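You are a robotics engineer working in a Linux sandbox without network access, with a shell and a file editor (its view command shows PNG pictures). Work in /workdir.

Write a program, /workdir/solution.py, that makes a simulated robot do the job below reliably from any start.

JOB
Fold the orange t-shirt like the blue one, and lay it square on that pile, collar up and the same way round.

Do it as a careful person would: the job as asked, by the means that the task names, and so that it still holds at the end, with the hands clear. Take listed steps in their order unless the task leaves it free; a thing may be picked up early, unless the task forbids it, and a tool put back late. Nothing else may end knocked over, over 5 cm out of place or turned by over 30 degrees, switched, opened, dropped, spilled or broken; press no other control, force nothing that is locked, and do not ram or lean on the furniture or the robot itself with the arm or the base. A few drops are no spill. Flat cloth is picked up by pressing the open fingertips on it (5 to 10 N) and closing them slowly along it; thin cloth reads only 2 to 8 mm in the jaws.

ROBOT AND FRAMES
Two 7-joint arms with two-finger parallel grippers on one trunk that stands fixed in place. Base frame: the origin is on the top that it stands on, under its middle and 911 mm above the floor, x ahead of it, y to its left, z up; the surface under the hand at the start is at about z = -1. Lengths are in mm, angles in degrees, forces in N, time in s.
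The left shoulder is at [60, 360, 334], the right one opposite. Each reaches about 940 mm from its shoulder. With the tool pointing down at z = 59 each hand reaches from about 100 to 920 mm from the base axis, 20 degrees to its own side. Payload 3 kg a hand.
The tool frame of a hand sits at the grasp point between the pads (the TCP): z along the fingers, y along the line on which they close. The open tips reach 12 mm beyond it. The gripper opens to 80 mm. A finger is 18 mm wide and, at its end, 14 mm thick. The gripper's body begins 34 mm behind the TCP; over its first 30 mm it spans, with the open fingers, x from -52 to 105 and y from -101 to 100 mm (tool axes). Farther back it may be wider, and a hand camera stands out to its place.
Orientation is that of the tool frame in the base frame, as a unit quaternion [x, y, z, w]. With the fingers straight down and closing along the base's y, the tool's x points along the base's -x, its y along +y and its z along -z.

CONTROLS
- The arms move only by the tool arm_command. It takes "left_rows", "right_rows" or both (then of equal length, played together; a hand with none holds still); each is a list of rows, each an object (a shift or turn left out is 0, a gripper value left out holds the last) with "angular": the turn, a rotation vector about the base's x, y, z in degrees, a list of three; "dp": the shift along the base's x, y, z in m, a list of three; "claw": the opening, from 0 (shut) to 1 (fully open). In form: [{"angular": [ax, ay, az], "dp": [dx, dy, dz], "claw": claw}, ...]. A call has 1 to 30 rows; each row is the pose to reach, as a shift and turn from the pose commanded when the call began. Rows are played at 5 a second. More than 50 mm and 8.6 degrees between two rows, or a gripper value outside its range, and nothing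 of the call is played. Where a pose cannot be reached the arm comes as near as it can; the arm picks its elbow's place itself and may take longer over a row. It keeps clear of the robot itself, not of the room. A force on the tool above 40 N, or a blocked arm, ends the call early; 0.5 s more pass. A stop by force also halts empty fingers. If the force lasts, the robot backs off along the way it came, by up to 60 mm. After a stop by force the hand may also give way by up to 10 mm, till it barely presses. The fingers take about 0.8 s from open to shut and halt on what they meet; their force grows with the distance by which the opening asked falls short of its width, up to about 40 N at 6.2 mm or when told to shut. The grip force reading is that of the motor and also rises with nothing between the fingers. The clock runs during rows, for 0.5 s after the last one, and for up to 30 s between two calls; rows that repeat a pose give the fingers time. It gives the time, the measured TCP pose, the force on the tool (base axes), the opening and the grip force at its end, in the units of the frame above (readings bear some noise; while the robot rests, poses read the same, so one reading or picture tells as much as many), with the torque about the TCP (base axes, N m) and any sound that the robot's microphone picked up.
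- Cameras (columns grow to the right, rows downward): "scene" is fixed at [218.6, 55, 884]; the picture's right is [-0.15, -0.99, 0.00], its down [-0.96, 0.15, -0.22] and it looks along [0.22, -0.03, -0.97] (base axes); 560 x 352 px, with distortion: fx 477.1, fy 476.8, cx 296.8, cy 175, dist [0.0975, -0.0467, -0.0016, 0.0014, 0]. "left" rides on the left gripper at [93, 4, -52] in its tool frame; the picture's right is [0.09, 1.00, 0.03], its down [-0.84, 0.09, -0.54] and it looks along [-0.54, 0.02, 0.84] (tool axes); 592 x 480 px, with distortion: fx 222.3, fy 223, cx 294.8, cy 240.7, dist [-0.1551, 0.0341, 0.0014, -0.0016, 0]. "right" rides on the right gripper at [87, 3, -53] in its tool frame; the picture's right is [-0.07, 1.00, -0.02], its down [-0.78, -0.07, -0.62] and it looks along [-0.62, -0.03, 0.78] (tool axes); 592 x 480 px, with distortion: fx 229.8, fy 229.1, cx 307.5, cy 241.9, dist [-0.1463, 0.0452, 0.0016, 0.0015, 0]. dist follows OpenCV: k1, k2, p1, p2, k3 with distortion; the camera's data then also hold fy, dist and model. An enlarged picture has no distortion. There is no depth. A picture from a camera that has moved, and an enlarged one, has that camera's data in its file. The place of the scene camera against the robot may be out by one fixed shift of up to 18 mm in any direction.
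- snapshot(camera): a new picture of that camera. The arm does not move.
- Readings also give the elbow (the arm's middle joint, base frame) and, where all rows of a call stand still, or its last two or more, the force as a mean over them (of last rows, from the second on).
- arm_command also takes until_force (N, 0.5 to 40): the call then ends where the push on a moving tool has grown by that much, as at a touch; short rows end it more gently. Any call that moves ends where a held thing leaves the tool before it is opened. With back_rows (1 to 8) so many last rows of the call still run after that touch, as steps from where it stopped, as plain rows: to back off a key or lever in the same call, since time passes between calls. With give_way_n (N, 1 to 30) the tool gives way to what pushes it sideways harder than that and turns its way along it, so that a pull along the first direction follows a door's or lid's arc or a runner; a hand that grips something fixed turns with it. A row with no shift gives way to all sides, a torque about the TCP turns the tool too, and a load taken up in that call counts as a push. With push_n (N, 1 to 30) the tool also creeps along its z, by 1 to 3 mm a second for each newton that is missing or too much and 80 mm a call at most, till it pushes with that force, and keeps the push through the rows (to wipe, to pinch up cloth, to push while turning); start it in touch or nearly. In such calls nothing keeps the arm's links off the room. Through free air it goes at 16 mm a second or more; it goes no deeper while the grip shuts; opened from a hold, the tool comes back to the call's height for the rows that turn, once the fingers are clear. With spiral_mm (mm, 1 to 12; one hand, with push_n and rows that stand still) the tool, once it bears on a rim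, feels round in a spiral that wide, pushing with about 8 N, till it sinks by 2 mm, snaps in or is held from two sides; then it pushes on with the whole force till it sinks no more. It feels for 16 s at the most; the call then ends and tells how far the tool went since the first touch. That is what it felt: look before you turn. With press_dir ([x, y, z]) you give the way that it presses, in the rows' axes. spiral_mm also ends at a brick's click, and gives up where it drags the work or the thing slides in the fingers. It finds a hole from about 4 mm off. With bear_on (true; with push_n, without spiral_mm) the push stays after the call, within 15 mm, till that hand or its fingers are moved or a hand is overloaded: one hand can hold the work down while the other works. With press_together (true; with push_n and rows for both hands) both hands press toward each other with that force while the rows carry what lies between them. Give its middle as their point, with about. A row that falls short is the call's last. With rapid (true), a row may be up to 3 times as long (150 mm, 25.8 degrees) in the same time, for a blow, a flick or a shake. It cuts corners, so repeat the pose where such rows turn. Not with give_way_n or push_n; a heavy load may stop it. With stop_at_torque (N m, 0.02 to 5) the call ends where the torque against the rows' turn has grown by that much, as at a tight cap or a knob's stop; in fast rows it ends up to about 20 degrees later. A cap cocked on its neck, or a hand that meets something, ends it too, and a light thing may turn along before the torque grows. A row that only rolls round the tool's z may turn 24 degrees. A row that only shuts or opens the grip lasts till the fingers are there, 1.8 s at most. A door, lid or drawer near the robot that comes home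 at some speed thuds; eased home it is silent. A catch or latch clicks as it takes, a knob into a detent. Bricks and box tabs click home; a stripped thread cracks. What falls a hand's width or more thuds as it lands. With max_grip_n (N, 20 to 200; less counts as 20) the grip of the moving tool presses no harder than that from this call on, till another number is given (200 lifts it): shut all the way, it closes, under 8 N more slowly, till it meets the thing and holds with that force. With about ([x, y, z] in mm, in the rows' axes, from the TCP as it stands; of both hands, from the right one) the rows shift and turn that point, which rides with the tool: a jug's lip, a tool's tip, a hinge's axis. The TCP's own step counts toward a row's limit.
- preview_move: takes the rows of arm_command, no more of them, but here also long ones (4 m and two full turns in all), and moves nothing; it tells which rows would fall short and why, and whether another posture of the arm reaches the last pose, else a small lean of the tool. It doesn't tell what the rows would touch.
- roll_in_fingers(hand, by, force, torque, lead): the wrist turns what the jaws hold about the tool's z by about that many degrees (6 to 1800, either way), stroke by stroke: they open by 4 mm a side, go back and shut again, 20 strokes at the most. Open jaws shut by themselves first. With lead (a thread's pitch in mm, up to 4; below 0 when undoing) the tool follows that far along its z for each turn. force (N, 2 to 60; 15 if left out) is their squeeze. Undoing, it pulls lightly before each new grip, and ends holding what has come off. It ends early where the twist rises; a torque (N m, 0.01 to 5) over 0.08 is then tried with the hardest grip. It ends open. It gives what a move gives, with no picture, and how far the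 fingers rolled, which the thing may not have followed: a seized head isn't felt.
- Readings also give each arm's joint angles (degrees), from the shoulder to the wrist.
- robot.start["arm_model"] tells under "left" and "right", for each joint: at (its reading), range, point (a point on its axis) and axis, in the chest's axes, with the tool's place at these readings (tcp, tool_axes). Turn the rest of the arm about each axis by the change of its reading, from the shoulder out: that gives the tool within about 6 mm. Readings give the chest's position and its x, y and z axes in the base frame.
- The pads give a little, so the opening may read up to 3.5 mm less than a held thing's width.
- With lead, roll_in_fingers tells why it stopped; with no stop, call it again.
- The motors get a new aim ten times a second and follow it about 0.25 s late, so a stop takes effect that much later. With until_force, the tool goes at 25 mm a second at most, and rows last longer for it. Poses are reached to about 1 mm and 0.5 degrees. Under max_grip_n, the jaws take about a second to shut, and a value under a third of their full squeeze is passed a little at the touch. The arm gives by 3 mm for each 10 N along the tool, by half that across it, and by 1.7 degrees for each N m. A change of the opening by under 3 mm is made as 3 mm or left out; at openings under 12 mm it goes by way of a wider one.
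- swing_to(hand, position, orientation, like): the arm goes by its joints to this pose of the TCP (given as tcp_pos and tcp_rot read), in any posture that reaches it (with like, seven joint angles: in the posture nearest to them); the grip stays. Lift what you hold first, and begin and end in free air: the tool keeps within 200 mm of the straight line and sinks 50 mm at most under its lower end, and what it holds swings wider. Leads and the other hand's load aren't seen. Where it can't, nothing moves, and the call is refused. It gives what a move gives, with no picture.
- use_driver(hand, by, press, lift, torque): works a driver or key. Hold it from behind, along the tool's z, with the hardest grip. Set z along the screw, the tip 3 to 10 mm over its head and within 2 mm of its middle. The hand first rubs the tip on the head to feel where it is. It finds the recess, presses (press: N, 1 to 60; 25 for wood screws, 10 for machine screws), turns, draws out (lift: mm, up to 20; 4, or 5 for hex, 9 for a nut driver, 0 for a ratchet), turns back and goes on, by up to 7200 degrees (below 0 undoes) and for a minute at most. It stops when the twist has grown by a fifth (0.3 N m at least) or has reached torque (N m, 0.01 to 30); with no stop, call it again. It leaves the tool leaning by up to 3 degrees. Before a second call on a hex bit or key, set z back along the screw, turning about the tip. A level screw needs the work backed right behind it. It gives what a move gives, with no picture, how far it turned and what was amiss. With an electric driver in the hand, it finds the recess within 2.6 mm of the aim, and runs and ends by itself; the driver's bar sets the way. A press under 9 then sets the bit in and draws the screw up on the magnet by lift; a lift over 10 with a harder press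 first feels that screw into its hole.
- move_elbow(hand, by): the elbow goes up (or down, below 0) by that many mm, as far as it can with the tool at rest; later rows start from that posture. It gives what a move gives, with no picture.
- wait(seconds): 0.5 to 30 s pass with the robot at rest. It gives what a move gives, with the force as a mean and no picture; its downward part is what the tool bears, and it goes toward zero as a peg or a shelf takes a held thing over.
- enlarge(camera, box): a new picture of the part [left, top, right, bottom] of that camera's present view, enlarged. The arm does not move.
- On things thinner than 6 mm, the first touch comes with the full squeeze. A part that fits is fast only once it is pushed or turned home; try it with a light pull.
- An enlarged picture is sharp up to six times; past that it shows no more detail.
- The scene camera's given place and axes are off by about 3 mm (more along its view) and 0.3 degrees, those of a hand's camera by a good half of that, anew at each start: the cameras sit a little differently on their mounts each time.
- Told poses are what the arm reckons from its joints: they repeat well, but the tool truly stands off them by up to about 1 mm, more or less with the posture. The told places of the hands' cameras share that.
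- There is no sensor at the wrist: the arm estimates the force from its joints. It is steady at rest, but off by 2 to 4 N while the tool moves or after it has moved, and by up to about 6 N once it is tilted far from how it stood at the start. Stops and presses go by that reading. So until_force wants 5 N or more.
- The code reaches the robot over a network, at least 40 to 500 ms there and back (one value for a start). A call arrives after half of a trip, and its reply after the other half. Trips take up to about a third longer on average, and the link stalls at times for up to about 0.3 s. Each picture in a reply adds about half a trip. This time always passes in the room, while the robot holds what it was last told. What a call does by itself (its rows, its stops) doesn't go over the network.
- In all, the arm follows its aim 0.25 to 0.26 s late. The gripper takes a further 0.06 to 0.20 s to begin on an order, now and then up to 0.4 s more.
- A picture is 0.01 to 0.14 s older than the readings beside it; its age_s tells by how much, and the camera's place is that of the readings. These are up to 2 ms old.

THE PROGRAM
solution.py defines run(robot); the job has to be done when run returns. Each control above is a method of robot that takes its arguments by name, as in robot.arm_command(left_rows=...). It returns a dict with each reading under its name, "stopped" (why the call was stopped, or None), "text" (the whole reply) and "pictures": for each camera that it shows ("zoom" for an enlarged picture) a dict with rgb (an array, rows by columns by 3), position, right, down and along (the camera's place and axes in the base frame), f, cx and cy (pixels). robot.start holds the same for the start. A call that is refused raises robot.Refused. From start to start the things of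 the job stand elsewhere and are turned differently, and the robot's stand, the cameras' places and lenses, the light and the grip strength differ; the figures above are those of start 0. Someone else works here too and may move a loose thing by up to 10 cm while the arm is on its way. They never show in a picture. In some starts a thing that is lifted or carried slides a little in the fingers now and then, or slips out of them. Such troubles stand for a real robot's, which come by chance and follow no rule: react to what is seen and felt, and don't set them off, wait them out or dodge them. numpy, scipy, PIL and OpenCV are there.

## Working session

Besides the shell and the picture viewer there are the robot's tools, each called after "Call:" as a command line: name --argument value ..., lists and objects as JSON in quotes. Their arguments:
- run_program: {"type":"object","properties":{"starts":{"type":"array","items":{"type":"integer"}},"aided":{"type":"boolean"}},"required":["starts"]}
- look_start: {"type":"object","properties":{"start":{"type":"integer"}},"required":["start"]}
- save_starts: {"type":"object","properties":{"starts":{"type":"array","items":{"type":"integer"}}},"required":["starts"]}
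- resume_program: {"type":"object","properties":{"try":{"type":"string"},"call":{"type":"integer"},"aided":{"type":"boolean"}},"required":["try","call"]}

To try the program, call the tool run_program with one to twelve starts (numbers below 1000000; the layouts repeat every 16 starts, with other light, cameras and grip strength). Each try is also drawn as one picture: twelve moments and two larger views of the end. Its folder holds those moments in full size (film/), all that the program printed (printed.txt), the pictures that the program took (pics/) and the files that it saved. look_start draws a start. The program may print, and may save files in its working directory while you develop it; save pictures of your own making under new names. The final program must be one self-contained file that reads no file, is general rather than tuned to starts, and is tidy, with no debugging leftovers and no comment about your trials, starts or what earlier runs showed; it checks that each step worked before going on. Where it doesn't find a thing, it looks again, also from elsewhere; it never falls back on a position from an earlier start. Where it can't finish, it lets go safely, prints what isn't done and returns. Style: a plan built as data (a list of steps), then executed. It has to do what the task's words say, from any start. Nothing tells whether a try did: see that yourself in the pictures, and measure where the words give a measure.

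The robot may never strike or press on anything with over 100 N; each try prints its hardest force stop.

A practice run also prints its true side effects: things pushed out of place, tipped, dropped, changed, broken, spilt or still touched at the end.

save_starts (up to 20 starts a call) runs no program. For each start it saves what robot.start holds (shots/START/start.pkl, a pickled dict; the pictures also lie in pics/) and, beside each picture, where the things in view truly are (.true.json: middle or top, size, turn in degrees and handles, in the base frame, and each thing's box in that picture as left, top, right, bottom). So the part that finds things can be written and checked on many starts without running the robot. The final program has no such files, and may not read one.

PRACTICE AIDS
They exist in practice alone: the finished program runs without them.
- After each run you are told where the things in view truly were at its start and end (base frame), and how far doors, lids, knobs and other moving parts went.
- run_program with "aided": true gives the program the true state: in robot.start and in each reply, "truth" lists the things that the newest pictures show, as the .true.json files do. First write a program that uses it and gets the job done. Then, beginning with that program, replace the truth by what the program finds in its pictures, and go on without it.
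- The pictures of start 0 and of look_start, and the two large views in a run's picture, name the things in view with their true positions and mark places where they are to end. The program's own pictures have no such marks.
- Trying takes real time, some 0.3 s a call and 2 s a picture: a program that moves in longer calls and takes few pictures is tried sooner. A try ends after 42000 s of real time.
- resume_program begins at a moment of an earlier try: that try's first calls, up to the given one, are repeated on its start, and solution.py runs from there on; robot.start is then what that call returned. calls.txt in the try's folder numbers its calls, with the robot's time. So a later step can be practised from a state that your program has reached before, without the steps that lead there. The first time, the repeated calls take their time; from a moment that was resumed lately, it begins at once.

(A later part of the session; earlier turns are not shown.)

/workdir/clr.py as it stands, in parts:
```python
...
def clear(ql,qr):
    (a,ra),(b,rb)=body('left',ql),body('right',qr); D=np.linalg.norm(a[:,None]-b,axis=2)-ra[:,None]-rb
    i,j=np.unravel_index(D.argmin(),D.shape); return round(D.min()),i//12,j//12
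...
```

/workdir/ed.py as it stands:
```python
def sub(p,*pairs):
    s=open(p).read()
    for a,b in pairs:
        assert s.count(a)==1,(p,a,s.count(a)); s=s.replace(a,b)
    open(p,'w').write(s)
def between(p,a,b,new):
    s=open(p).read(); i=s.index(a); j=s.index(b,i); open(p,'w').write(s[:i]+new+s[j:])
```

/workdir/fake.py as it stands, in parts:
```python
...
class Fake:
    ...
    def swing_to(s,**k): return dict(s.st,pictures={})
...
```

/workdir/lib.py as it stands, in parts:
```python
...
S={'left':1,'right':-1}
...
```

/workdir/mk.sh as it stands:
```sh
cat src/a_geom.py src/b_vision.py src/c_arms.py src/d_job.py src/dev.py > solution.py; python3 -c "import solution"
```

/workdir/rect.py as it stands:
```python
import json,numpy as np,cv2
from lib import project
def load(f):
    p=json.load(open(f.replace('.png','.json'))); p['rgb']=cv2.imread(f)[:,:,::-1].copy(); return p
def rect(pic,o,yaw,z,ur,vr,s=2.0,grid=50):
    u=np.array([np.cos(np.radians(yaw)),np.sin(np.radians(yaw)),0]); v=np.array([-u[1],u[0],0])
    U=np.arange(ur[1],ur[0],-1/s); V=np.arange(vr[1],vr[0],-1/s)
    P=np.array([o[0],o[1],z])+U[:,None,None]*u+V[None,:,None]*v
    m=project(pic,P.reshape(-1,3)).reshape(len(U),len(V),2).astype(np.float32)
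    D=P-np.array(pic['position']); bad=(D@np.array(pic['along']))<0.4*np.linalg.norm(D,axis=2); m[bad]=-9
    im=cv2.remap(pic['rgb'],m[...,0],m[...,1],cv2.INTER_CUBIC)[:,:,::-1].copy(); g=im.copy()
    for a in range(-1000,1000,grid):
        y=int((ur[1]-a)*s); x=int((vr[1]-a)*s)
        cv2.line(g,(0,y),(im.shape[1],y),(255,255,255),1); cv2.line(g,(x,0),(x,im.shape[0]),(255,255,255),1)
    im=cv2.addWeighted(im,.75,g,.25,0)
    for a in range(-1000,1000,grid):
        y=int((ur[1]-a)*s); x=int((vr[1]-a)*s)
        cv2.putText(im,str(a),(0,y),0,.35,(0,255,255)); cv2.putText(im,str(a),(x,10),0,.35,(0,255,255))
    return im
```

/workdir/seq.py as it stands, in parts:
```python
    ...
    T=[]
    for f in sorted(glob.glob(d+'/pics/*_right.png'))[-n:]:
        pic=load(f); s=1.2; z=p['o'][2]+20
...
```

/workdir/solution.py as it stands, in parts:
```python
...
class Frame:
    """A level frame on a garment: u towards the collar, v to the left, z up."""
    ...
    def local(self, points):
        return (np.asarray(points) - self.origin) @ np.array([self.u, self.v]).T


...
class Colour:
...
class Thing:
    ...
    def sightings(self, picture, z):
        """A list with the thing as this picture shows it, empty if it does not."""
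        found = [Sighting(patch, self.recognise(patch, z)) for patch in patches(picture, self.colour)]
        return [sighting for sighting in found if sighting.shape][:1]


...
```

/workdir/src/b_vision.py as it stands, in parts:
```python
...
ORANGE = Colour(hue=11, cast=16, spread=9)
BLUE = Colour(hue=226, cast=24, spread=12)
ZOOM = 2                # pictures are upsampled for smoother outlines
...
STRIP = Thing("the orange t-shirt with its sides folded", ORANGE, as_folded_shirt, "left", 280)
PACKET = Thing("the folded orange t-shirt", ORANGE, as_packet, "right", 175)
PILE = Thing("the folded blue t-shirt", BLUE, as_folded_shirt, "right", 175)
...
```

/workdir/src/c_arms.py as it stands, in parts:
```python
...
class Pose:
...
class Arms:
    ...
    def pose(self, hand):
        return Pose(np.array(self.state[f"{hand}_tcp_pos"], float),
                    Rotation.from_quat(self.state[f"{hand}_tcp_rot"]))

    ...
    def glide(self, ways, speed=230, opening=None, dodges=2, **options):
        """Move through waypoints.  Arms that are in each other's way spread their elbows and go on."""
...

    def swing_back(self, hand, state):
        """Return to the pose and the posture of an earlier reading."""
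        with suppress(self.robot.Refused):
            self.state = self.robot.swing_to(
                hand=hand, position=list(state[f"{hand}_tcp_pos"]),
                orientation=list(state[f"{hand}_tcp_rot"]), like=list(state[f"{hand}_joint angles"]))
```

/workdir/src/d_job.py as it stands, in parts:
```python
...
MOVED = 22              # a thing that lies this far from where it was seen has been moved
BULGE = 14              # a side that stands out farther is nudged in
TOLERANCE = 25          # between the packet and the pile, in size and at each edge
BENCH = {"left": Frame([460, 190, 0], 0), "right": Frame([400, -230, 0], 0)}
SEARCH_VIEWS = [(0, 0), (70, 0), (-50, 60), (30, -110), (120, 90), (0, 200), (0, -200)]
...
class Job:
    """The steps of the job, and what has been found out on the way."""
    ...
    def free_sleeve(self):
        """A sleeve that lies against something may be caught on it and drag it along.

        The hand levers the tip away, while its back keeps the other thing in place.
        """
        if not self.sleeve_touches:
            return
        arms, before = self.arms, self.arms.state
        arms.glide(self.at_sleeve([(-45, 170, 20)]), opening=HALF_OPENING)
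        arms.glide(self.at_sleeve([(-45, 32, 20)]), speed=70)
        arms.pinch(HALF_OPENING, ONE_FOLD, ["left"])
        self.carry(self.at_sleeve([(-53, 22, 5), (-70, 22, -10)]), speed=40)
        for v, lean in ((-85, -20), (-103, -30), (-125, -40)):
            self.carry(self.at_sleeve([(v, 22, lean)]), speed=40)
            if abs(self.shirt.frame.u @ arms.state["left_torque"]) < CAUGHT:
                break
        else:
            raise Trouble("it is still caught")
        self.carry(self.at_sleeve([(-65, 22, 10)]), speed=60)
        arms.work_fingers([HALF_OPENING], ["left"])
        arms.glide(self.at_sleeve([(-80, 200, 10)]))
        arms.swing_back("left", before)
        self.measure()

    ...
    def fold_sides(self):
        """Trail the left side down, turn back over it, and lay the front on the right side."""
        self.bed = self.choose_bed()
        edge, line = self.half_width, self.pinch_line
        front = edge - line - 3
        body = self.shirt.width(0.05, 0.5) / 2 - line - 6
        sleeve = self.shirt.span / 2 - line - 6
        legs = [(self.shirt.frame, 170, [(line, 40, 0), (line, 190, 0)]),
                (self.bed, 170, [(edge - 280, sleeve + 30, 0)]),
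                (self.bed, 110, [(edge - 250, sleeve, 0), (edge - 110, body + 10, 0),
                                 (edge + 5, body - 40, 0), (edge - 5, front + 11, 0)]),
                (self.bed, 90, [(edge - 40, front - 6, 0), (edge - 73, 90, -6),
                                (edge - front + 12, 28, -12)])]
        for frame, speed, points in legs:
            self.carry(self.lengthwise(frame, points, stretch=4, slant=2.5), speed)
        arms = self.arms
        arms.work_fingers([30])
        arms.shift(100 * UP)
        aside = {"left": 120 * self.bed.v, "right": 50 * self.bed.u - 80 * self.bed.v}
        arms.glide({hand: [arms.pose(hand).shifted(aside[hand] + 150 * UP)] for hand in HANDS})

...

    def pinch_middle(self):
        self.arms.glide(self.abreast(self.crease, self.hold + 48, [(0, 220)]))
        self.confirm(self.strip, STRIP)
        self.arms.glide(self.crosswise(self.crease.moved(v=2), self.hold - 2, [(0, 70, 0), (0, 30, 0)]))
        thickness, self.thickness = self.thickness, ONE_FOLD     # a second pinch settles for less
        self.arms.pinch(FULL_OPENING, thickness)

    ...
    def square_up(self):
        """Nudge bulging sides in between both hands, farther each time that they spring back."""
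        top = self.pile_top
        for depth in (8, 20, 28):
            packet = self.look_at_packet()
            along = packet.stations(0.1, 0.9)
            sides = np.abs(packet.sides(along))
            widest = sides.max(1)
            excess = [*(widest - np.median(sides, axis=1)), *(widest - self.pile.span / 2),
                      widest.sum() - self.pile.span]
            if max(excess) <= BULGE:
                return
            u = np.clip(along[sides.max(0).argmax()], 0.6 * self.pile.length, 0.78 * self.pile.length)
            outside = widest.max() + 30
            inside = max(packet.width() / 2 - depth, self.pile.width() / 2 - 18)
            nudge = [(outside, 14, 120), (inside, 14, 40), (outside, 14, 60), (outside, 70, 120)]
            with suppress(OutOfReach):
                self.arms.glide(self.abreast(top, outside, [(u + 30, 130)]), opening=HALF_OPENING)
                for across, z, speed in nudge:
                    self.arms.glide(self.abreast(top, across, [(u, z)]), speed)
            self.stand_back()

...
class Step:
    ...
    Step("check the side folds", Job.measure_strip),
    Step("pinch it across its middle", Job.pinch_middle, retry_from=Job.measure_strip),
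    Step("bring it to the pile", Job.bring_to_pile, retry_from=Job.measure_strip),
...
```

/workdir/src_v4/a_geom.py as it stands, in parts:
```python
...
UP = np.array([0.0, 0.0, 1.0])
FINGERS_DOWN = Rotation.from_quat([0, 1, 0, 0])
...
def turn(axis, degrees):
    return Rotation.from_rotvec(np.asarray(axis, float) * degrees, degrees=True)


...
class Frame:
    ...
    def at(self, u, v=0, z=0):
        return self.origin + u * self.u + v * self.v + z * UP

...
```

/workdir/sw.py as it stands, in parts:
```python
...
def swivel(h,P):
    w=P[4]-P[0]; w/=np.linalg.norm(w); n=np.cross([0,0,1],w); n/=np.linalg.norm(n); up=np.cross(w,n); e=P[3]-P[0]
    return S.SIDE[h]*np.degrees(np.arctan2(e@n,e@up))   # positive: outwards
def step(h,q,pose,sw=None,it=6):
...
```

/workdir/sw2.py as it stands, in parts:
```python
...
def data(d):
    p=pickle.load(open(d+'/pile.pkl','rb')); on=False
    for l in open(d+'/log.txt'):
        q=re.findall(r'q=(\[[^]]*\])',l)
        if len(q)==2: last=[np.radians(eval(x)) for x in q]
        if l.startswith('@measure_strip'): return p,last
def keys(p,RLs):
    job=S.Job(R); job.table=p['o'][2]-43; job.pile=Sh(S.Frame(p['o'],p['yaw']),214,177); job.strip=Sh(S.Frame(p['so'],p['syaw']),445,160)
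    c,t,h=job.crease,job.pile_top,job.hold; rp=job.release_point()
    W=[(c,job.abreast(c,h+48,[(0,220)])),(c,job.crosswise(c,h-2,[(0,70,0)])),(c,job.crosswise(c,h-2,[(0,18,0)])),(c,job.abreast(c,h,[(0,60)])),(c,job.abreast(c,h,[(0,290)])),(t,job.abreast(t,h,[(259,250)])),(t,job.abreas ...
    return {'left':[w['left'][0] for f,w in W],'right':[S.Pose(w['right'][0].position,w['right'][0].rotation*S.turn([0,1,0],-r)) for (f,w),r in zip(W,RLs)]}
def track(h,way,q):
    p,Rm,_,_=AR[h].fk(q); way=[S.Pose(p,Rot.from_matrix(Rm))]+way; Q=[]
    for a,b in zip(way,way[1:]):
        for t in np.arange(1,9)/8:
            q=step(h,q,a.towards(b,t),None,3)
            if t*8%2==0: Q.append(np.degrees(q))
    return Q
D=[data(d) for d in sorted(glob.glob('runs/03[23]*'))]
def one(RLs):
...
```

```bash
cd /workdir && cat > sw3.py <<'P'
from sw2 import *
def nullwalk(h,q,pose,sgn,n=40,d=.12):
    a=AR[h]; prev=None; out=[]
    for _ in range(n):
        p,Rm,P,A=a.fk(q); J=np.vstack([np.cross(A,p-P).T/300,A.T]); v=np.linalg.svd(J)[2][-1]
        if prev is None: v=v*np.sign(v[4])*sgn
        elif v@prev<0: v=-v
        prev=v; q=step(h,q+d*v,pose,None,3)
        if np.linalg.norm(a.fk(q)[0]-pose.position)>3: break
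        out.append(q)
    return out
if __name__=='__main__':
  print(np.degrees(AR['left'].lim).round().tolist())
  for i in (0,7,16):
    p,q=D[i]; k=keys(p,[0]*9); QL=track('left',k['left'],q[0]); QR=track('right',k['right'],q[1])
    for j in (3,11):
        ql=np.radians(QL[j]); pose=k['left'][j//4]; print(i,j,pose.position.round())
        for x in (nullwalk('left',ql,pose,-1)[::-1]+[ql]+nullwalk('left',ql,pose,1))[::5]:
            print('  ',np.degrees(x).round().astype(int),round(swivel('left',AR['left'].fk(x)[2])),clear(np.degrees(x),QR[j]))
P
python3 sw3.py
```

```text
[[-164.0, 164.0], [-99.0, 99.0], [-164.0, 164.0], [6.0, 174.0], [-164.0, 164.0], [-33.0, 179.0], [-209.0, 119.0]]
0 3 [439. 119. 218.]
   [115 -99 -81 142 -80  85 -26] 101 (162, np.int64(2), np.int64(2))
   [111 -77 -84 143 -67  66 -31] 78 (162, np.int64(2), np.int64(2))
   [108 -55 -84 146 -50  49 -41] 56 (162, np.int64(2), np.int64(2))
   [104 -37 -81 148 -29  38 -56] 37 (162, np.int64(2), np.int64(2))
   [ 97 -24 -72 149  -5  34 -73] 23 (152, np.int64(0), np.int64(0))
   [ 83 -14 -55 149  14  35 -87] 12 (131, np.int64(0), np.int64(0))
   [ 61  -9 -33 148  24  37 -94] 5 (122, np.int64(0), np.int64(0))
   [ 37  -8  -9 148  30  38 -98] 1 (119, np.int64(0), np.int64(0))
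   [  13   -8   15  147   34   40 -101] -2 (116, np.int64(0), np.int64(3))
   [ -11  -10   39  147   39   42 -105] -6 (110, np.int64(0), np.int64(3))
   [ -33  -15   61  146   48   47 -110] -14 (102, np.int64(0), np.int64(3))
   [ -50  -30   76  144   61   59 -119] -30 (92, np.int64(0), np.int64(3))
   [ -58  -53   79  142   75   78 -126] -54 (87, np.int64(0), np.int64(3))
   [ -63  -76   77  142   87   99 -128] -78 (66, np.int64(1), np.int64(0))
   [ -69  -99   74  142   99  120 -127] -102 (61, np.int64(1), np.int64(0))
0 11 [428.  70.  16.]
   [ -58   99   70  136 -103   65  -25] 95 (64, np.int64(2), np.int64(2))
   [-50  78  65 136 -92  45 -22] 72 (62, np.int64(2), np.int64(2))
   [-38  59  55 136 -78  26 -24] 49 (62, np.int64(2), np.int64(2))
   [-25  46  44 139 -59  12 -35] 33 (62, np.int64(2), np.int64(2))
   [-15  39  38 142 -35   5 -53] 25 (62, np.int64(2), np.int64(2))
   [ -8  36  36 144  -8   3 -73] 22 (62, np.int64(2), np.int64(2))
   [ -2  33  35 143  18   3 -94] 19 (40, np.int64(0), np.int64(3))
   [   8   30   29  141   43    7 -113] 15 (6, np.int64(0), np.int64(2))
   [  26   28   14  138   63   13 -126] 6 (-11, np.int64(0), np.int64(2))
   [  48   28   -7  137   74   22 -133] -4 (-16, np.int64(0), np.int64(2))
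   [  70   31  -29  136   83   32 -136] -15 (-17, np.int64(0), np.int64(2))
   [  90   41  -50  136   92   45 -137] -31 (-17, np.int64(0), np.int64(2))
   [ 105   59  -64  136  102   64 -135] -53 (-16, np.int64(0), np.int64(2))
   [ 114   80  -73  137  113   83 -129] -77 (-14, np.int64(0), np.int64(2))
7 3 [420. 273. 220.]
   [ 80 -99 -80 158 -79  84 -16] 99 (163, np.int64(2), np.int64(2))
   [ 76 -79 -79 159 -69  64 -21] 78 (162, np.int64(2), np.int64(2))
   [ 70 -58 -74 161 -53  47 -31] 56 (162, np.int64(2), np.int64(2))
   [ 62 -42 -64 163 -33  35 -45] 38 (162, np.int64(2), np.int64(2))
   [ 51 -33 -49 165 -11  31 -61] 25 (144, np.int64(0), np.int64(0))
   [ 37 -27 -31 165  10  31 -75] 14 (119, np.int64(0), np.int64(0))
   [ 19 -24 -10 164  26  34 -86] 4 (101, np.int64(0), np.int64(0))
   [ -2 -23  12 163  39  38 -96] -5 (91, np.int64(0), np.int64(0))
   [ -23  -27   34  161   50   45 -103] -15 (85, np.int64(0), np.int64(0))
   [ -43  -36   53  160   62   55 -111] -30 (82, np.int64(0), np.int64(0))
   [ -58  -53   66  158   74   73 -118] -50 (82, np.int64(0), np.int64(0))
   [ -68  -75   71  157   84   94 -121] -74 (62, np.int64(1), np.int64(0))
   [ -76  -98   72  157   94  116 -122] -98 (51, np.int64(1), np.int64(0))
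7 11 [433. 225.  18.]
   [-26  33  22 148 -77  -8  -5] 13 (62, np.int64(2), np.int64(2))
   [-25  31  23 153 -52 -10 -28] 13 (62, np.int64(2), np.int64(2))
   [-27  31  30 157 -27 -10 -50] 17 (62, np.int64(2), np.int64(2))
   [-30  31  38 158  -1 -10 -71] 21 (42, np.int64(0), np.int64(0))
   [-32  33  45 157  25 -10 -92] 25 (14, np.int64(0), np.int64(0))
   [ -31   34   50  153   51  -10 -114] 27 (4, np.int64(0), np.int64(2))
   [ -28   34   50  148   76   -8 -137] 27 (-17, np.int64(0), np.int64(2))
   [ -12   27   35  146   90    1 -146] 16 (-14, np.int64(0), np.int64(2))
   [  11   23   12  146   94   11 -145] 5 (-15, np.int64(0), np.int64(2))
   [  35   22  -11  147   97   19 -143] -4 (-15, np.int64(0), np.int64(2))
   [  59   26  -33  147   99   28 -141] -15 (-16, np.int64(0), np.int64(2))
   [  80   37  -53  148  103   42 -138] -30 (-17, np.int64(0), np.int64(2))
   [  96   55  -66  149  110   60 -132] -51 (-15, np.int64(0), np.int64(2))
   [ 106   77  -71  151  118   80 -124] -76 (-9, np.int64(0), np.int64(2))
   [ 114   99  -71  153  130   98 -114] -99 (-3, np.int64(1), np.int64(0))
16 3 [430. 274. 217.]
   [ 81 -98 -81 156 -79  82 -17] 98 (162, np.int64(2), np.int64(2))
   [ 77 -75 -80 157 -67  61 -23] 74 (162, np.int64(2), np.int64(2))
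   [ 71 -54 -75 160 -51  44 -33] 53 (162, np.int64(2), np.int64(2))
   [ 63 -39 -65 162 -29  34 -48] 36 (162, np.int64(2), np.int64(2))
   [ 52 -30 -50 163  -7  30 -63] 23 (137, np.int64(0), np.int64(0))
   [ 37 -24 -31 163  12  31 -77] 13 (113, np.int64(0), np.int64(0))
   [ 18 -21 -10 162  27  33 -88] 4 (98, np.int64(0), np.int64(0))
   [ -3 -21  13 161  39  37 -96] -5 (88, np.int64(0), np.int64(0))
   [ -25  -24   35  160   50   44 -104] -14 (83, np.int64(0), np.int64(0))
   [ -45  -34   55  158   62   54 -111] -28 (81, np.int64(0), np.int64(0))
   [ -60  -51   67  157   73   71 -118] -48 (81, np.int64(0), np.int64(0))
   [ -69  -73   72  156   84   92 -121] -72 (61, np.int64(1), np.int64(0))
   [ -77  -96   73  156   94  114 -122] -96 (49, np.int64(1), np.int64(0))
16 11 [444. 226.  15.]
   [-41  39  35 145 -85   1  -2] 23 (62, np.int64(2), np.int64(2))
   [-28  34  25 149 -65  -7 -17] 15 (62, np.int64(2), np.int64(2))
   [-27  32  27 153 -40  -9 -39] 16 (62, np.int64(2), np.int64(2))
   [-29  32  34 156 -14  -9 -61] 19 (58, np.int64(0), np.int64(0))
   [-30  33  41 156  12  -9 -82] 23 (22, np.int64(0), np.int64(0))
   [ -30   33   46  153   38   -9 -104] 25 (6, np.int64(0), np.int64(0))
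   [ -27   34   47  149   64   -7 -126] 25 (-11, np.int64(0), np.int64(2))
   [ -15   29   37  145   84    0 -142] 17 (-16, np.int64(0), np.int64(2))
   [   8   24   15  145   91   10 -143] 6 (-15, np.int64(0), np.int64(2))
   [  32   23   -8  145   94   18 -142] -3 (-16, np.int64(0), np.int64(2))
   [  55   27  -31  145   98   28 -141] -14 (-16, np.int64(0), np.int64(2))
   [  77   37  -51  146  102   41 -138] -29 (-17, np.int64(0), np.int64(2))
   [  93   54  -65  147  109   59 -132] -50 (-15, np.int64(0), np.int64(2))
   [ 103   76  -70  149  117   79 -125] -74 (-10, np.int64(0), np.int64(2))
   [ 112   99  -71  151  129   98 -115] -98 (-6, np.int64(1), np.int64(0))
```

```bash
cd /workdir && cat > sw4.py <<'P'
from sw3 import *
def nearest(pose,like):
    like=np.radians(like); q=step('left',like.copy(),pose,None,30)
    return min(nullwalk('left',q,pose,-1,12,.08)+[q]+nullwalk('left',q,pose,1,12,.08),key=lambda x:np.linalg.norm(x-like))
def one(like,verbose=False):
    M=[];dev=[];SW=[];err=[];Qs=[]
    for p,q in D:
        k=keys(p,[0]*9); q1=nearest(k['left'][0],like); a=AR['left']
        p0,p1=a.fk(q[0])[0],a.fk(q1)[0]; P=np.array([a.fk(q[0]+t*(q1-q[0]))[0]-(p0+t*(p1-p0)) for t in np.linspace(0,1,11)]); dev.append(P[np.linalg.norm(P,axis=1).argmax()])
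        QL=track('left',k['left'],q1); Qs+=QL
        M.append([clear(x,y)[0] for x,y in zip(QL,track('right',k['right'],q[1]))]); SW.append([swivel('left',a.fk(np.radians(x))[2]) for x in QL[3::4]])
        err.append(max(np.linalg.norm(a.fk(np.radians(x))[0]-w.position) for x,w in zip(QL[3::4],k['left'])))
    M=np.array(M).reshape(len(M),-1,4).min(2); I=lambda x:np.round(x).astype(int)
    return like,'\n clr',M.min(0),I(np.median(M,0)),'dev',I(np.min(dev,0)),I(np.max(dev,0)),'err',round(max(err)),'\n sw',I(np.min(SW,0)),I(np.max(SW,0)),'q',I(np.min(Qs,0)),I(np.max(Qs,0))
if __name__=='__main__':
    from multiprocessing import Pool
    for r in Pool(4).map(one,[[-90,25,100,155,-5,33,-70],[-90,38,100,155,-30,36,-50],[-90,50,100,155,-45,45,-38],[-90,60,95,155,-55,50,-32]]): print(*r)
P
python3 sw4.py
```

```text
[-90, 25, 100, 155, -5, 33, -70] 
 clr [133  21  16  18  27 -22 -24 -23 -33] [154  54  50  52  57  12  12   3 -26] dev [ -51   10 -178] [ 30  46 -49] err 3 
 sw [ 23  18  20  19  22 -40 -35 -30 -28] [35 31 31 31 34 32 29 37 42] q [-135  -59   35   51  -29  -18  -92] [ 12  51 164 170  93  89 -14]
[-90, 38, 100, 155, -30, 36, -50] 
 clr [162  62  62  63  66  40  39   3 -33] [162  62  62  63  66  63  66  66  58] dev [ -67   34 -200] [ 35  66 -93] err 4 
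 sw [ 38  15  13  14  37  10  -1  -8 -18] [46 41 41 41 46 40 40 46 50] q [-129  -25   23   53  -54  -19  -82] [ 35  69 153 169  95  70  16]
[-90, 50, 100, 155, -45, 45, -38] 
 clr [162  62  62  63  66  40  39  39  36] [162  62  62  63  66  65  66  66  58] dev [ -83   40 -216] [  30   74 -127] err 0 
 sw [50 27 26 28 49 19  7 17 14] [57 53 53 53 56 50 49 56 60] q [-123    7   27   53 -112   -8  -59] [ 32  74 123 167 -12  71  23]
[-90, 60, 95, 155, -55, 50, -32] 
 clr [162  62  62  63  66  40  39  39  36] [162  62  62  63  66  65  66  66  58] dev [-107   40 -233] [  20   79 -145] err 0 
 sw [60 49 50 48 58 30 19 24 19] [65 61 61 61 64 57 58 64 67] q [-120   19   34   52 -110   -6  -55] [ 30  80 118 166 -30  74  42]
```

```bash
cd /workdir && cat > sw5.py <<'P'
from sw4 import *
def one(c):
    x,y,z,yaw,sw=c; I=lambda x:np.round(x).astype(int)
    pose=S.Pose(np.array([x,y,z],float),S.turn(S.UP,yaw)*S.FINGERS_DOWN); a=AR['left']
    like=step('left',np.radians([-60,50,80,110,-45,70,30+yaw]),pose,sw,80)
    M=[];dev=[];SW=[];err=[];Qs=[];Q0=[]
    for p,q in D:
        k=keys(p,[0]*9); q0=np.radians(track('left',[pose],q[0])[-1]); Q0.append(np.degrees(q0))
        dev+=[a.fk(q0+t*(like-q0))[0]-pose.position for t in np.linspace(0,1,11)]
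        QL=track('left',k['left'],like); Qs+=QL
        M.append([clear(x,y)[0] for x,y in zip(QL,track('right',k['right'],q[1]))]); SW.append([swivel('left',a.fk(np.radians(x))[2]) for x in QL[3::4]])
        err.append(max(np.linalg.norm(a.fk(np.radians(x))[0]-w.position) for x,w in zip(QL[3::4],k['left'])))
    M=np.array(M).reshape(len(M),-1,4).min(2); E=np.array([a.fk(np.radians(x))[2][3] for x in Qs])
    return c,I(np.degrees(like)).tolist(),'from',I(np.min(Q0,0)),I(np.max(Q0,0)),'\n clr',M.min(0),I(np.median(M,0)),'dev',I(np.min(dev,0)),I(np.max(dev,0)),'err',round(max(err)),'\n sw',I(np.min(SW,0)),I(np.max(SW,0)),'q',I(np.min(Qs,0)),I(np.max(Qs,0)),'elbow',I(E.min(0)),I(E.max(0))
if __name__=='__main__':
    from multiprocessing import Pool
    for r in Pool(4).map(one,[(460,220,320,-45,55),(600,190,320,-45,55),(600,190,320,-90,55),(640,150,300,-45,55),(660,130,300,-45,55),(660,130,300,-45,62),(600,50,300,-45,55)]): print(*r)
P
python3 sw5.py
```

```text
(460, 220, 320, -45, 55) [-86, 54, 117, 139, -47, 78, 12] from [-11 -24 -17 142  -7  58 -36] [ 38 -21  28 142  13  59 -20] 
 clr [157  62  62  63  66  40  39  39  36] [162  62  62  63  66  65  66  66  58] dev [ -80  -33 -208] [ 0 33  0] err 0 
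 sw [72 68 68 68 71 50 44 48 49] [81 79 79 79 80 68 68 74 78] q [-117   43   60   51 -113   21  -50] [ 29  87 116 164 -40  77  68] elbow [ -7 144 332] [386 682 562]
(600, 190, 320, -45, 55) [-59, 50, 95, 112, -51, 80, 6] from [-18   4 -17 116  -3  61 -28] [ 34   5  37 116   1  61 -25] 
 clr [148  62  62  63  66  40  39  39  36] [162  62  62  63  66  65  66  66  58] dev [ -56  -37 -164] [0 0 0] err 0 
 sw [74 71 71 71 73 50 44 48 49] [80 77 78 77 79 69 70 76 80] q [-117   43   60   51 -113   21  -49] [ 28  88 114 164 -42  78  68] elbow [ -8 144 327] [386 681 563]
(600, 190, 320, -90, 55) [-59, 50, 95, 112, -51, 80, -39] from [-20   4 -17 116  -3  61 -73] [ 34   5  39 116   1  61 -70] 
 clr [162  62  62  63  66  40  39  39  36] [162  62  62  63  66  65  66  66  58] dev [ -56  -37 -165] [0 0 0] err 0 
 sw [65 60 61 60 64 38 29 32 26] [72 67 67 67 71 62 62 69 72] q [-119   29   42   51 -111    1  -53] [ 29  83 117 165 -35  75  64] elbow [-12 143 347] [382 668 609]
(640, 150, 300, -45, 55) [-46, 51, 86, 102, -53, 80, 7] from [-15  13 -14 106 -12  61 -28] [ 33  17  39 106   4  62 -17] 
 clr [128  62  62  63  66  40  39  39  36] [162  62  62  63  66  65  66  66  58] dev [ -54  -34 -141] [0 0 0] err 0 
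 sw [73 70 70 69 72 48 41 44 45] [78 75 75 75 77 68 69 75 79] q [-118   40   58   51 -112   17  -50] [ 29  88 114 165 -41  78  68] elbow [ -9 144 329] [386 679 573]
(660, 130, 300, -45, 55) [-39, 52, 83, 96, -53, 81, 6] from [-13  18 -13  99 -15  63 -27] [ 32  22  39  99   5  64 -14] 
 clr [120  62  62  63  66  40  39  39  36] [162  62  62  63  66  65  66  66  58] dev [ -50  -33 -130] [0 0 0] err 0 
 sw [72 68 69 68 70 46 39 42 42] [76 74 73 73 76 68 69 75 78] q [-118   38   56   51 -112   15  -50] [ 29  87 115 165 -41  77  68] elbow [ -9 144 331] [386 677 580]
(660, 130, 300, -45, 62) [-40, 58, 87, 95, -58, 85, 8] from [-13  18 -13  99 -15  63 -27] [ 32  22  39  99   5  64 -14] 
 clr [120  62  62  63  66  40  39  39  36] [162  62  62  63  66  65  66  66  58] dev [ -63  -43 -148] [0 0 0] err 0 
 sw [79 77 77 77 78 57 51 56 57] [83 82 82 82 83 74 75 81 85] q [-116   51   60   51 -114   29  -48] [ 28  91 113 164 -46  80  66] elbow [ -5 144 314] [387 684 534]
(600, 50, 300, -45, 55) [-34, 52, 85, 101, -53, 80, 16] from [ -8  15  -9 104 -14  61 -17] [ 38  19  42 104   3  62  -6] 
 clr [53 62 62 63 66 40 39 39 36] [138  62  62  63  66  65  66  66  58] dev [ -54  -25 -132] [0 0 0] err 0 
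 sw [74 72 72 72 74 50 44 47 49] [79 77 77 77 79 70 71 77 80] q [-117   43   60   51 -113   21  -49] [ 28  89 114 164 -43  78  68] elbow [ -7 144 325] [386 681 563]
```

```bash
cd /workdir && python3 - <<'P'
from ed import *
import shutil; shutil.copy('sw5.py','sw6.py')
sub('sw6.py',("x,y,z,yaw,sw=c;","x,y,z,yaw,s1,sw=c;"),
("    M=[];dev","    mid=step('left',like,pose,s1,80)\n    M=[];dev"),
("dev+=[a.fk(q0+t*(like-q0))[0]-pose.position for t in np.linspace(0,1,11)]","dev+=[a.fk(u+t*(v-u))[0]-pose.position for t in np.linspace(0,1,11) for u,v in ((q0,mid),(mid,like))]"),
("return c,I(","return c,I(np.degrees(mid)).tolist(),I("),
("[(460,220,320,-45,55),(600,190,320,-45,55),(600,190,320,-90,55),(640,150,300,-45,55),(660,130,300,-45,55),(660,130,300,-45,62),(600,50,300,-45,55)]","[(580,190,330,-90,10,40),(580,190,330,-90,10,45),(580,190,330,-45,10,35),(580,190,330,-45,10,40)]"))
P
python3 sw6.py
```

```text
(580, 190, 330, -90, 10, 40) [-70, 9, 91, 119, -10, 62, -64] [-65, 36, 96, 116, -38, 72, -45] from [-19   0 -18 119   0  61 -72] [ 36   0  37 119   0  61 -72] 
 clr [162  62  62  63  66  40  39  39  36] [162  62  62  63  66  65  66  66  58] dev [ -5  -3 -35] [0 0 1] err 0 
 sw [50 26 33 26 50 20  8 17 14] [59 52 51 52 58 49 50 56 59] q [-123    8   27   52 -112   -8  -60] [ 32  75 123 167 -15  71  25] elbow [-16 141 381] [369 633 646]
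(580, 190, 330, -90, 10, 45) [-70, 9, 91, 119, -10, 62, -64] [-64, 41, 97, 116, -42, 75, -42] from [-19   0 -18 119   0  61 -72] [ 36   0  37 119   0  61 -72] 
 clr [162  62  62  63  66  40  39  39  36] [162  62  62  63  66  65  66  66  58] dev [ -7  -4 -35] [0 0 1] err 0 
 sw [55 41 45 41 54 25 14 21 18] [63 57 56 57 62 53 54 60 63] q [-122   14   33   52 -110   -7  -57] [ 31  77 121 166 -26  72  30] elbow [-15 142 371] [375 646 639]
(580, 190, 330, -45, 10, 35) [-70, 9, 91, 119, -10, 62, -19] [-66, 32, 95, 117, -34, 70, -3] from [-18   0 -17 119   0  61 -27] [ 35   0  36 119   0  61 -27] 
 clr [148  62  62  63  66  40  39  39  36] [162  62  62  63  66  65  66  66  58] dev [ -3  -2 -35] [0 0 0] err 0 
 sw [56 45 47 45 55 26 15 22 19] [64 58 57 58 63 54 54 61 64] q [-121   15   35   52 -110   -7  -57] [ 31  78 120 166 -27  73  32] elbow [-15 142 368] [376 649 637]
(580, 190, 330, -45, 10, 40) [-70, 9, 91, 119, -10, 62, -19] [-65, 36, 96, 116, -38, 72, 0] from [-18   0 -17 119   0  61 -27] [ 35   0  36 119   0  61 -27] 
 clr [148  62  62  63  66  40  39  39  36] [162  62  62  63  66  65  66  66  58] dev [ -5  -3 -35] [0 0 1] err 0 
 sw [61 54 54 53 60 32 22 26 19] [68 63 63 62 67 58 58 65 68] q [-120   21   34   52 -111   -5  -54] [ 30  80 118 165 -31  74  48] elbow [-14 143 358] [379 660 626]
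```

```bash
cd /workdir && cat > tsp.py <<'P'
import glob,sys,pickle,numpy as np,cv2,dataclasses
from rect import load,rect
import solution as S
T=[]
for d in sorted(glob.glob('runs/03[23]*')):
    p=pickle.load(open(d+'/pile.pkl','rb')); f=sorted(glob.glob(d+'/pics/*_right.png'))[-1]
    pic=load(f); s=.9; z=p['o'][2]+20; out=[]
    im=rect(pic,p['o'],p['yaw'],z,(-35,250),(-125,125),s,grid=1000)
    for sp in (9,7,6,5):
        th=dataclasses.replace(S.PACKET,colour=S.Colour(11,16,sp))
        for g in th.sightings(pic,z):
            q=S.Frame(p['o'],p['yaw']).local(g.shape.outline); out.append(np.r_[q.min(0),q.max(0)].round().astype(int))
            if sp==6: cv2.polylines(im,[np.c_[(125-q[:,1])*s,(250-q[:,0])*s].round().astype(np.int32)],True,(0,0,0),1)
    print(d[5:],*out); cv2.putText(im,d[5:],(5,15),0,.4,(255,255,255)); T.append(im)
while len(T)%6: T.append(T[0]*0)
cv2.imwrite('m2.png',np.vstack([np.hstack(T[i:i+6]) for i in range(0,len(T),6)]))
P
python3 tsp.py
```

```text
032_start160 [-10 -99 219  90] [-10 -97 219  87] [-10 -97 218  86] [-10 -96 217  86]
032_start162 [ -6 -86 222  96] [ -5 -85 221  96] [ -5 -85 221  96] [ -5 -85 220  95]
032_start163 [-13 -92 219  93] [-13 -90 219  92] [-12 -90 219  92] [-12 -89 219  92]
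032_start166 [ -6 -94 221  91] [ -6 -94 220  90] [ -6 -93 220  90] [ -5 -93 219  90]
032_start168 [ -7 -92 223  95] [ -7 -90 223  95] [ -6 -90 223  95] [ -6 -90 223  95]
032_start169 [ -8 -89 224  92] [ -7 -88 223  92] [ -7 -88 223  92] [ -7 -88 223  92]
032_start170 [ -9 -92 217  96] [ -9 -92 216  95] [ -9 -92 216  95] [ -8 -91 216  95]
032_start171 [  -9 -105  221   97] [  -9 -105  221   97] [  -9 -105  221   96] [  -9 -104  220   96]
032_start173 [ -7 -98 223  84] [ -7 -97 222  82] [ -7 -97 222  82] [ -6 -96 222  81]
032_start174 [ -8 -95 218  94] [ -7 -94 218  94] [ -7 -93 218  94] [ -7 -93 217  94]
032_start175 [  -9 -104  219   88] [  -9 -104  219   87] [  -9 -104  218   87] [  -9 -104  218   87]
033_start171 [ -9 -99 223  86] [ -8 -99 223  85] [ -8 -98 223  85] [ -8 -98 223  84]
033_start177 [-11 -98 217  89] [-10 -96 217  88] [-10 -96 216  87] [-10 -95 216  87]
033_start180 [ -7 -93 220  94] [ -6 -92 219  94] [ -6 -92 219  94] [ -6 -92 219  94]
033_start181 [-10 -88 219  86] [-10 -88 218  86] [-10 -88 218  86] [ -9 -87 218  85]
033_start183 [ -10 -103  219   88] [-10 -95 219  87] [-10 -95 218  87] [ -9 -94 218  86]
033_start187 [ -6 -94 218  91] [ -6 -93 217  91] [ -6 -93 217  91] [ -5 -93 216  91]
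033_start188 [ -15 -104  215   92] [-15 -89 214  92] [-15 -88 214  91] [-15 -88 214  91]
033_start189 [ -4 -90 221  89] [ -3 -89 220  88] [ -3 -89 220  88] [ -3 -88 220  88]
033_start190 [-14 -97 218  99] [-14 -95 218  99] [-14 -95 218  99] [-14 -95 217  99]
033_start191 [-11 -92 221  95] [-11 -90 221  95] [-11 -89 221  95] [-11 -89 220  94]
033_start192 [ -14 -103  210   87] [ -14 -102  209   87] [ -14 -102  209   86] [ -14 -101  208   86]
```

View /workdir/m2.png

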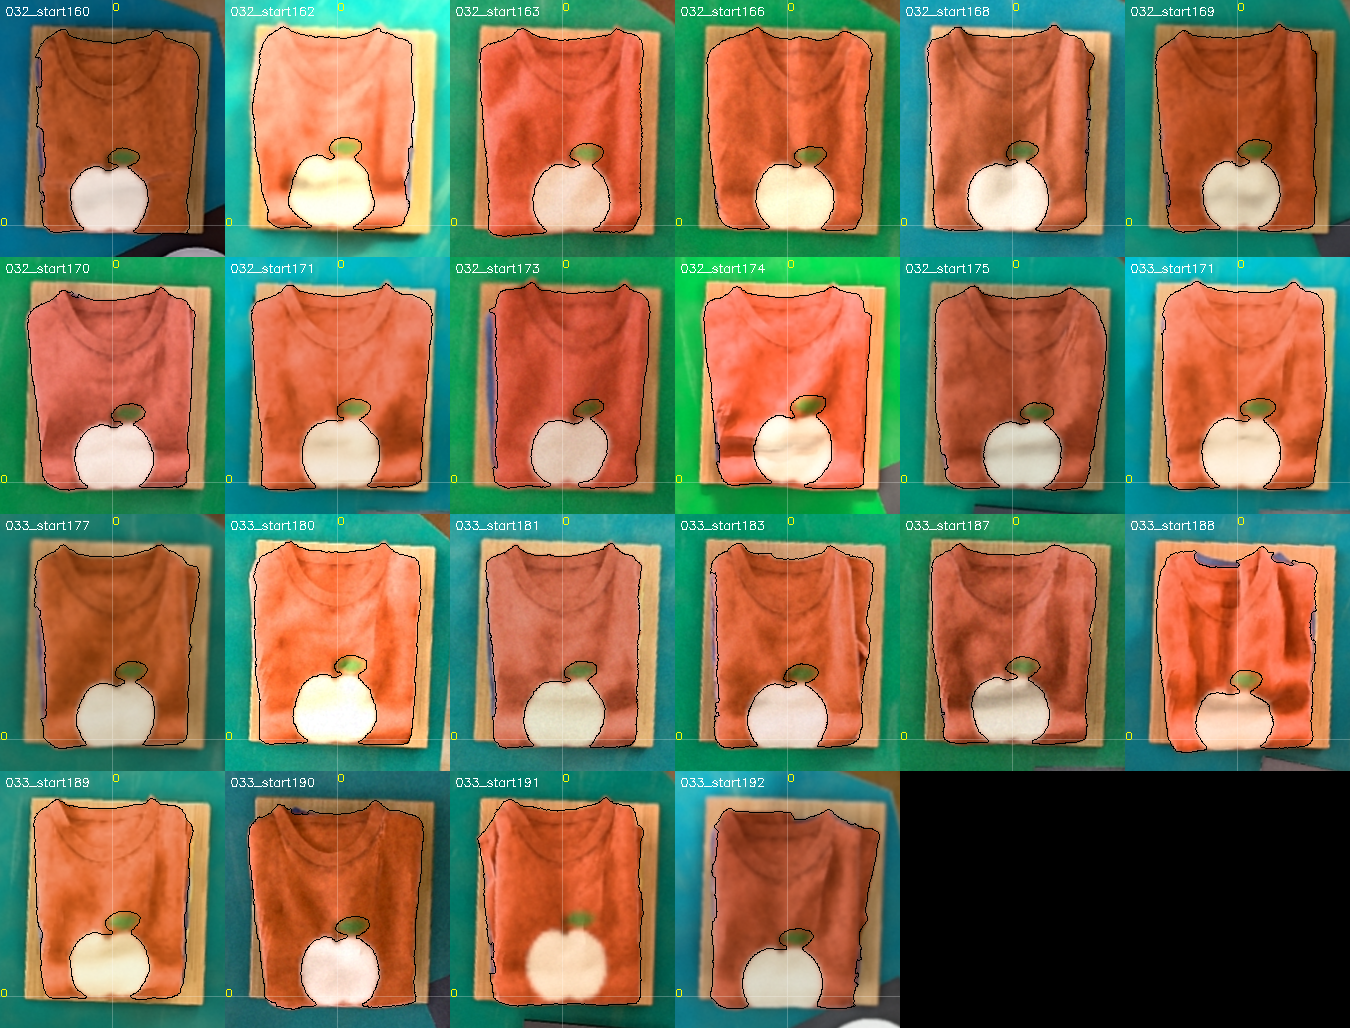

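View /workdir/runs/033_start189/film.png

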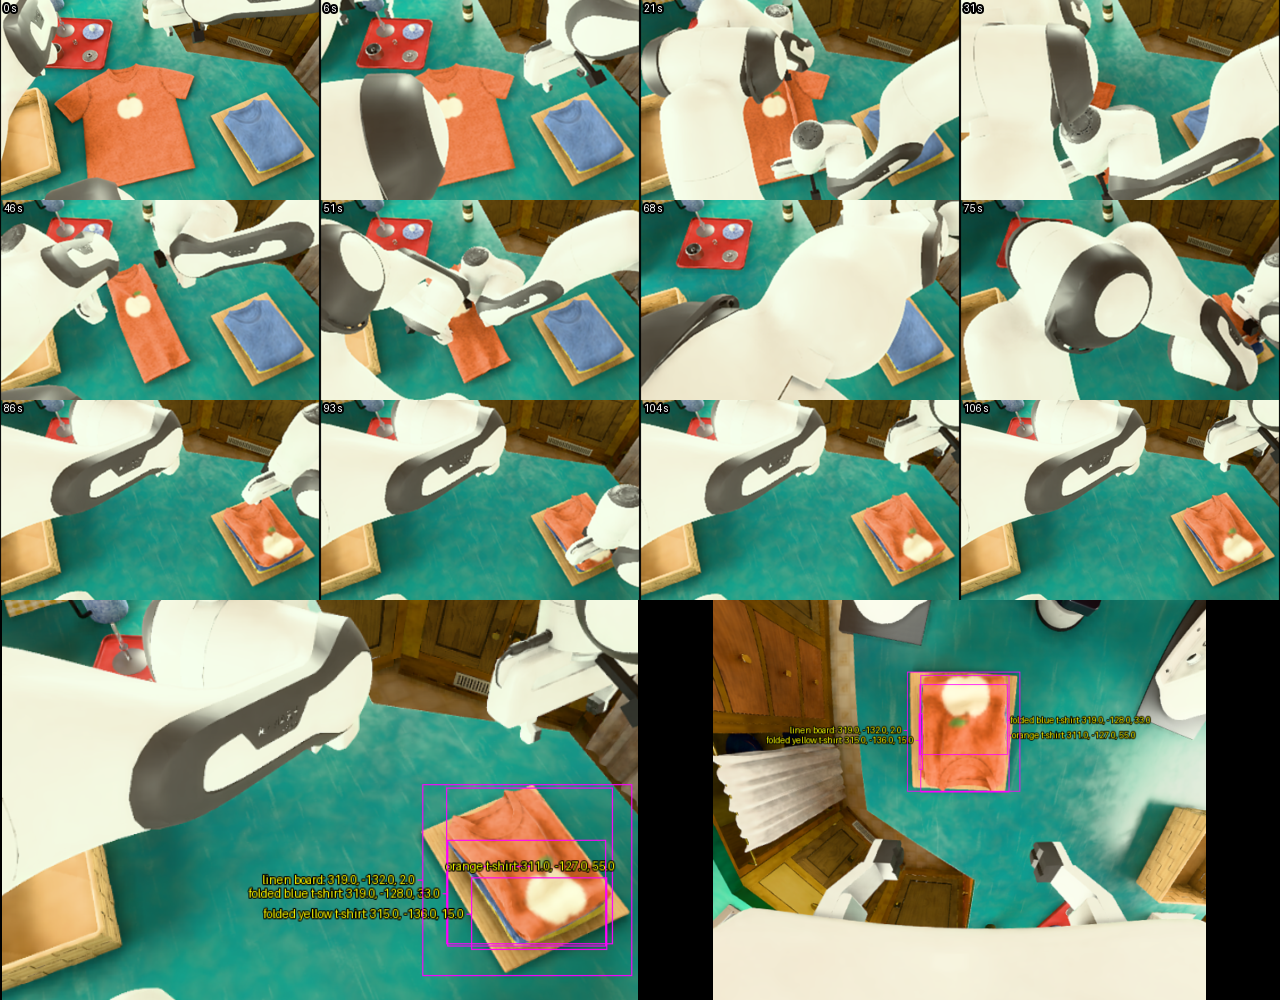

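```bash
cd /workdir && python3 - <<'P'
from ed import *
sub('src/b_vision.py',
("BLUE = Colour(","ORANGE_ON_WOOD = Colour(hue=11, cast=16, spread=6)\nBLUE = Colour("),
('"the folded orange t-shirt", ORANGE,','"the folded orange t-shirt", ORANGE_ON_WOOD,'))
s=open('src/c_arms.py').read(); i=s.index("    def swing_back")
open('src/c_arms.py','w').write(s[:i]+'''    def swing(self, hand, pose, posture):
        """Go to the pose in a posture near to these joint angles, if the arm can."""
        with suppress(self.robot.Refused):
            self.state = self.robot.swing_to(hand=hand, position=pose.position.tolist(),
                                             orientation=pose.rotation.as_quat().tolist(), like=list(posture))

''')
sub('src/d_job.py',
("        arms, before = self.arms, self.arms.state\n","        arms = self.arms\n        pose, posture = arms.pose(\"left\"), arms.state[\"left_joint angles\"]\n"),
('arms.swing_back("left", before)','arms.swing("left", pose, posture)'),
("BULGE = 14              # a side that stands out farther is nudged in\n",""),
('BENCH = {',"NUDGES = [(13, 8), (19, 20), (23, 28)]      # how far a side stands out, how deep it is nudged then\nELBOW_OUTWARDS = [(-70, 9, 91, 119, -10, 62, -64), (-65, 36, 96, 116, -38, 72, -45)]\nBENCH = {"),
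("for depth in (8, 20, 28):","for allowed, depth in NUDGES:"),
("<= BULGE:","<= allowed:"),
("    def pinch_middle(self):\n",'''    def make_room(self):
        """With its elbow swung outwards, the left arm keeps well clear of the right one."""
        pose = Pose(BENCH["left"].at(120, 0, 330), turn(UP, -90) * FINGERS_DOWN)
        self.arms.glide({"left": [pose]})
        for posture in ELBOW_OUTWARDS:
            self.arms.swing("left", pose, posture)

    def pinch_middle(self):
'''),
('    Step("pinch it across','    Step("make room for the hands to work side by side", Job.make_room, retry_from=Job.measure_strip),\n    Step("pinch it across'))
P
sh mk.sh && python3 fake.py 024_start28 12 2>&1 | tail -12
```

```text
The orange t-shirt lies folded on the pile.
@measure table -3.7 pile [191, -224, 41] W 177.0 L 214 touch True span 519
 @pinch_side moved 11 table -3.0 [8, 8]
 @measure_strip r [-79, -79, -81, -87, -80] l [78, 79, 82, 80, 79] L 441
 @pinch_middle moved 7 [8, 8]
 @bring_to_pile moved 8 [8, 8]
 @lay [49, 43, 30]
 @packet edges [[-7, -13], [10, -2]] size (235, 193) pile (217, 182) bulge [10, 10]
 @packet edges [[-7, -13], [10, -2]] size (235, 193) pile (217, 182) bulge [10, 10]
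 @packet edges [[-7, -13], [10, -2]] size (235, 193) pile (217, 182) bulge [10, 10]
 4.712825775146484
```

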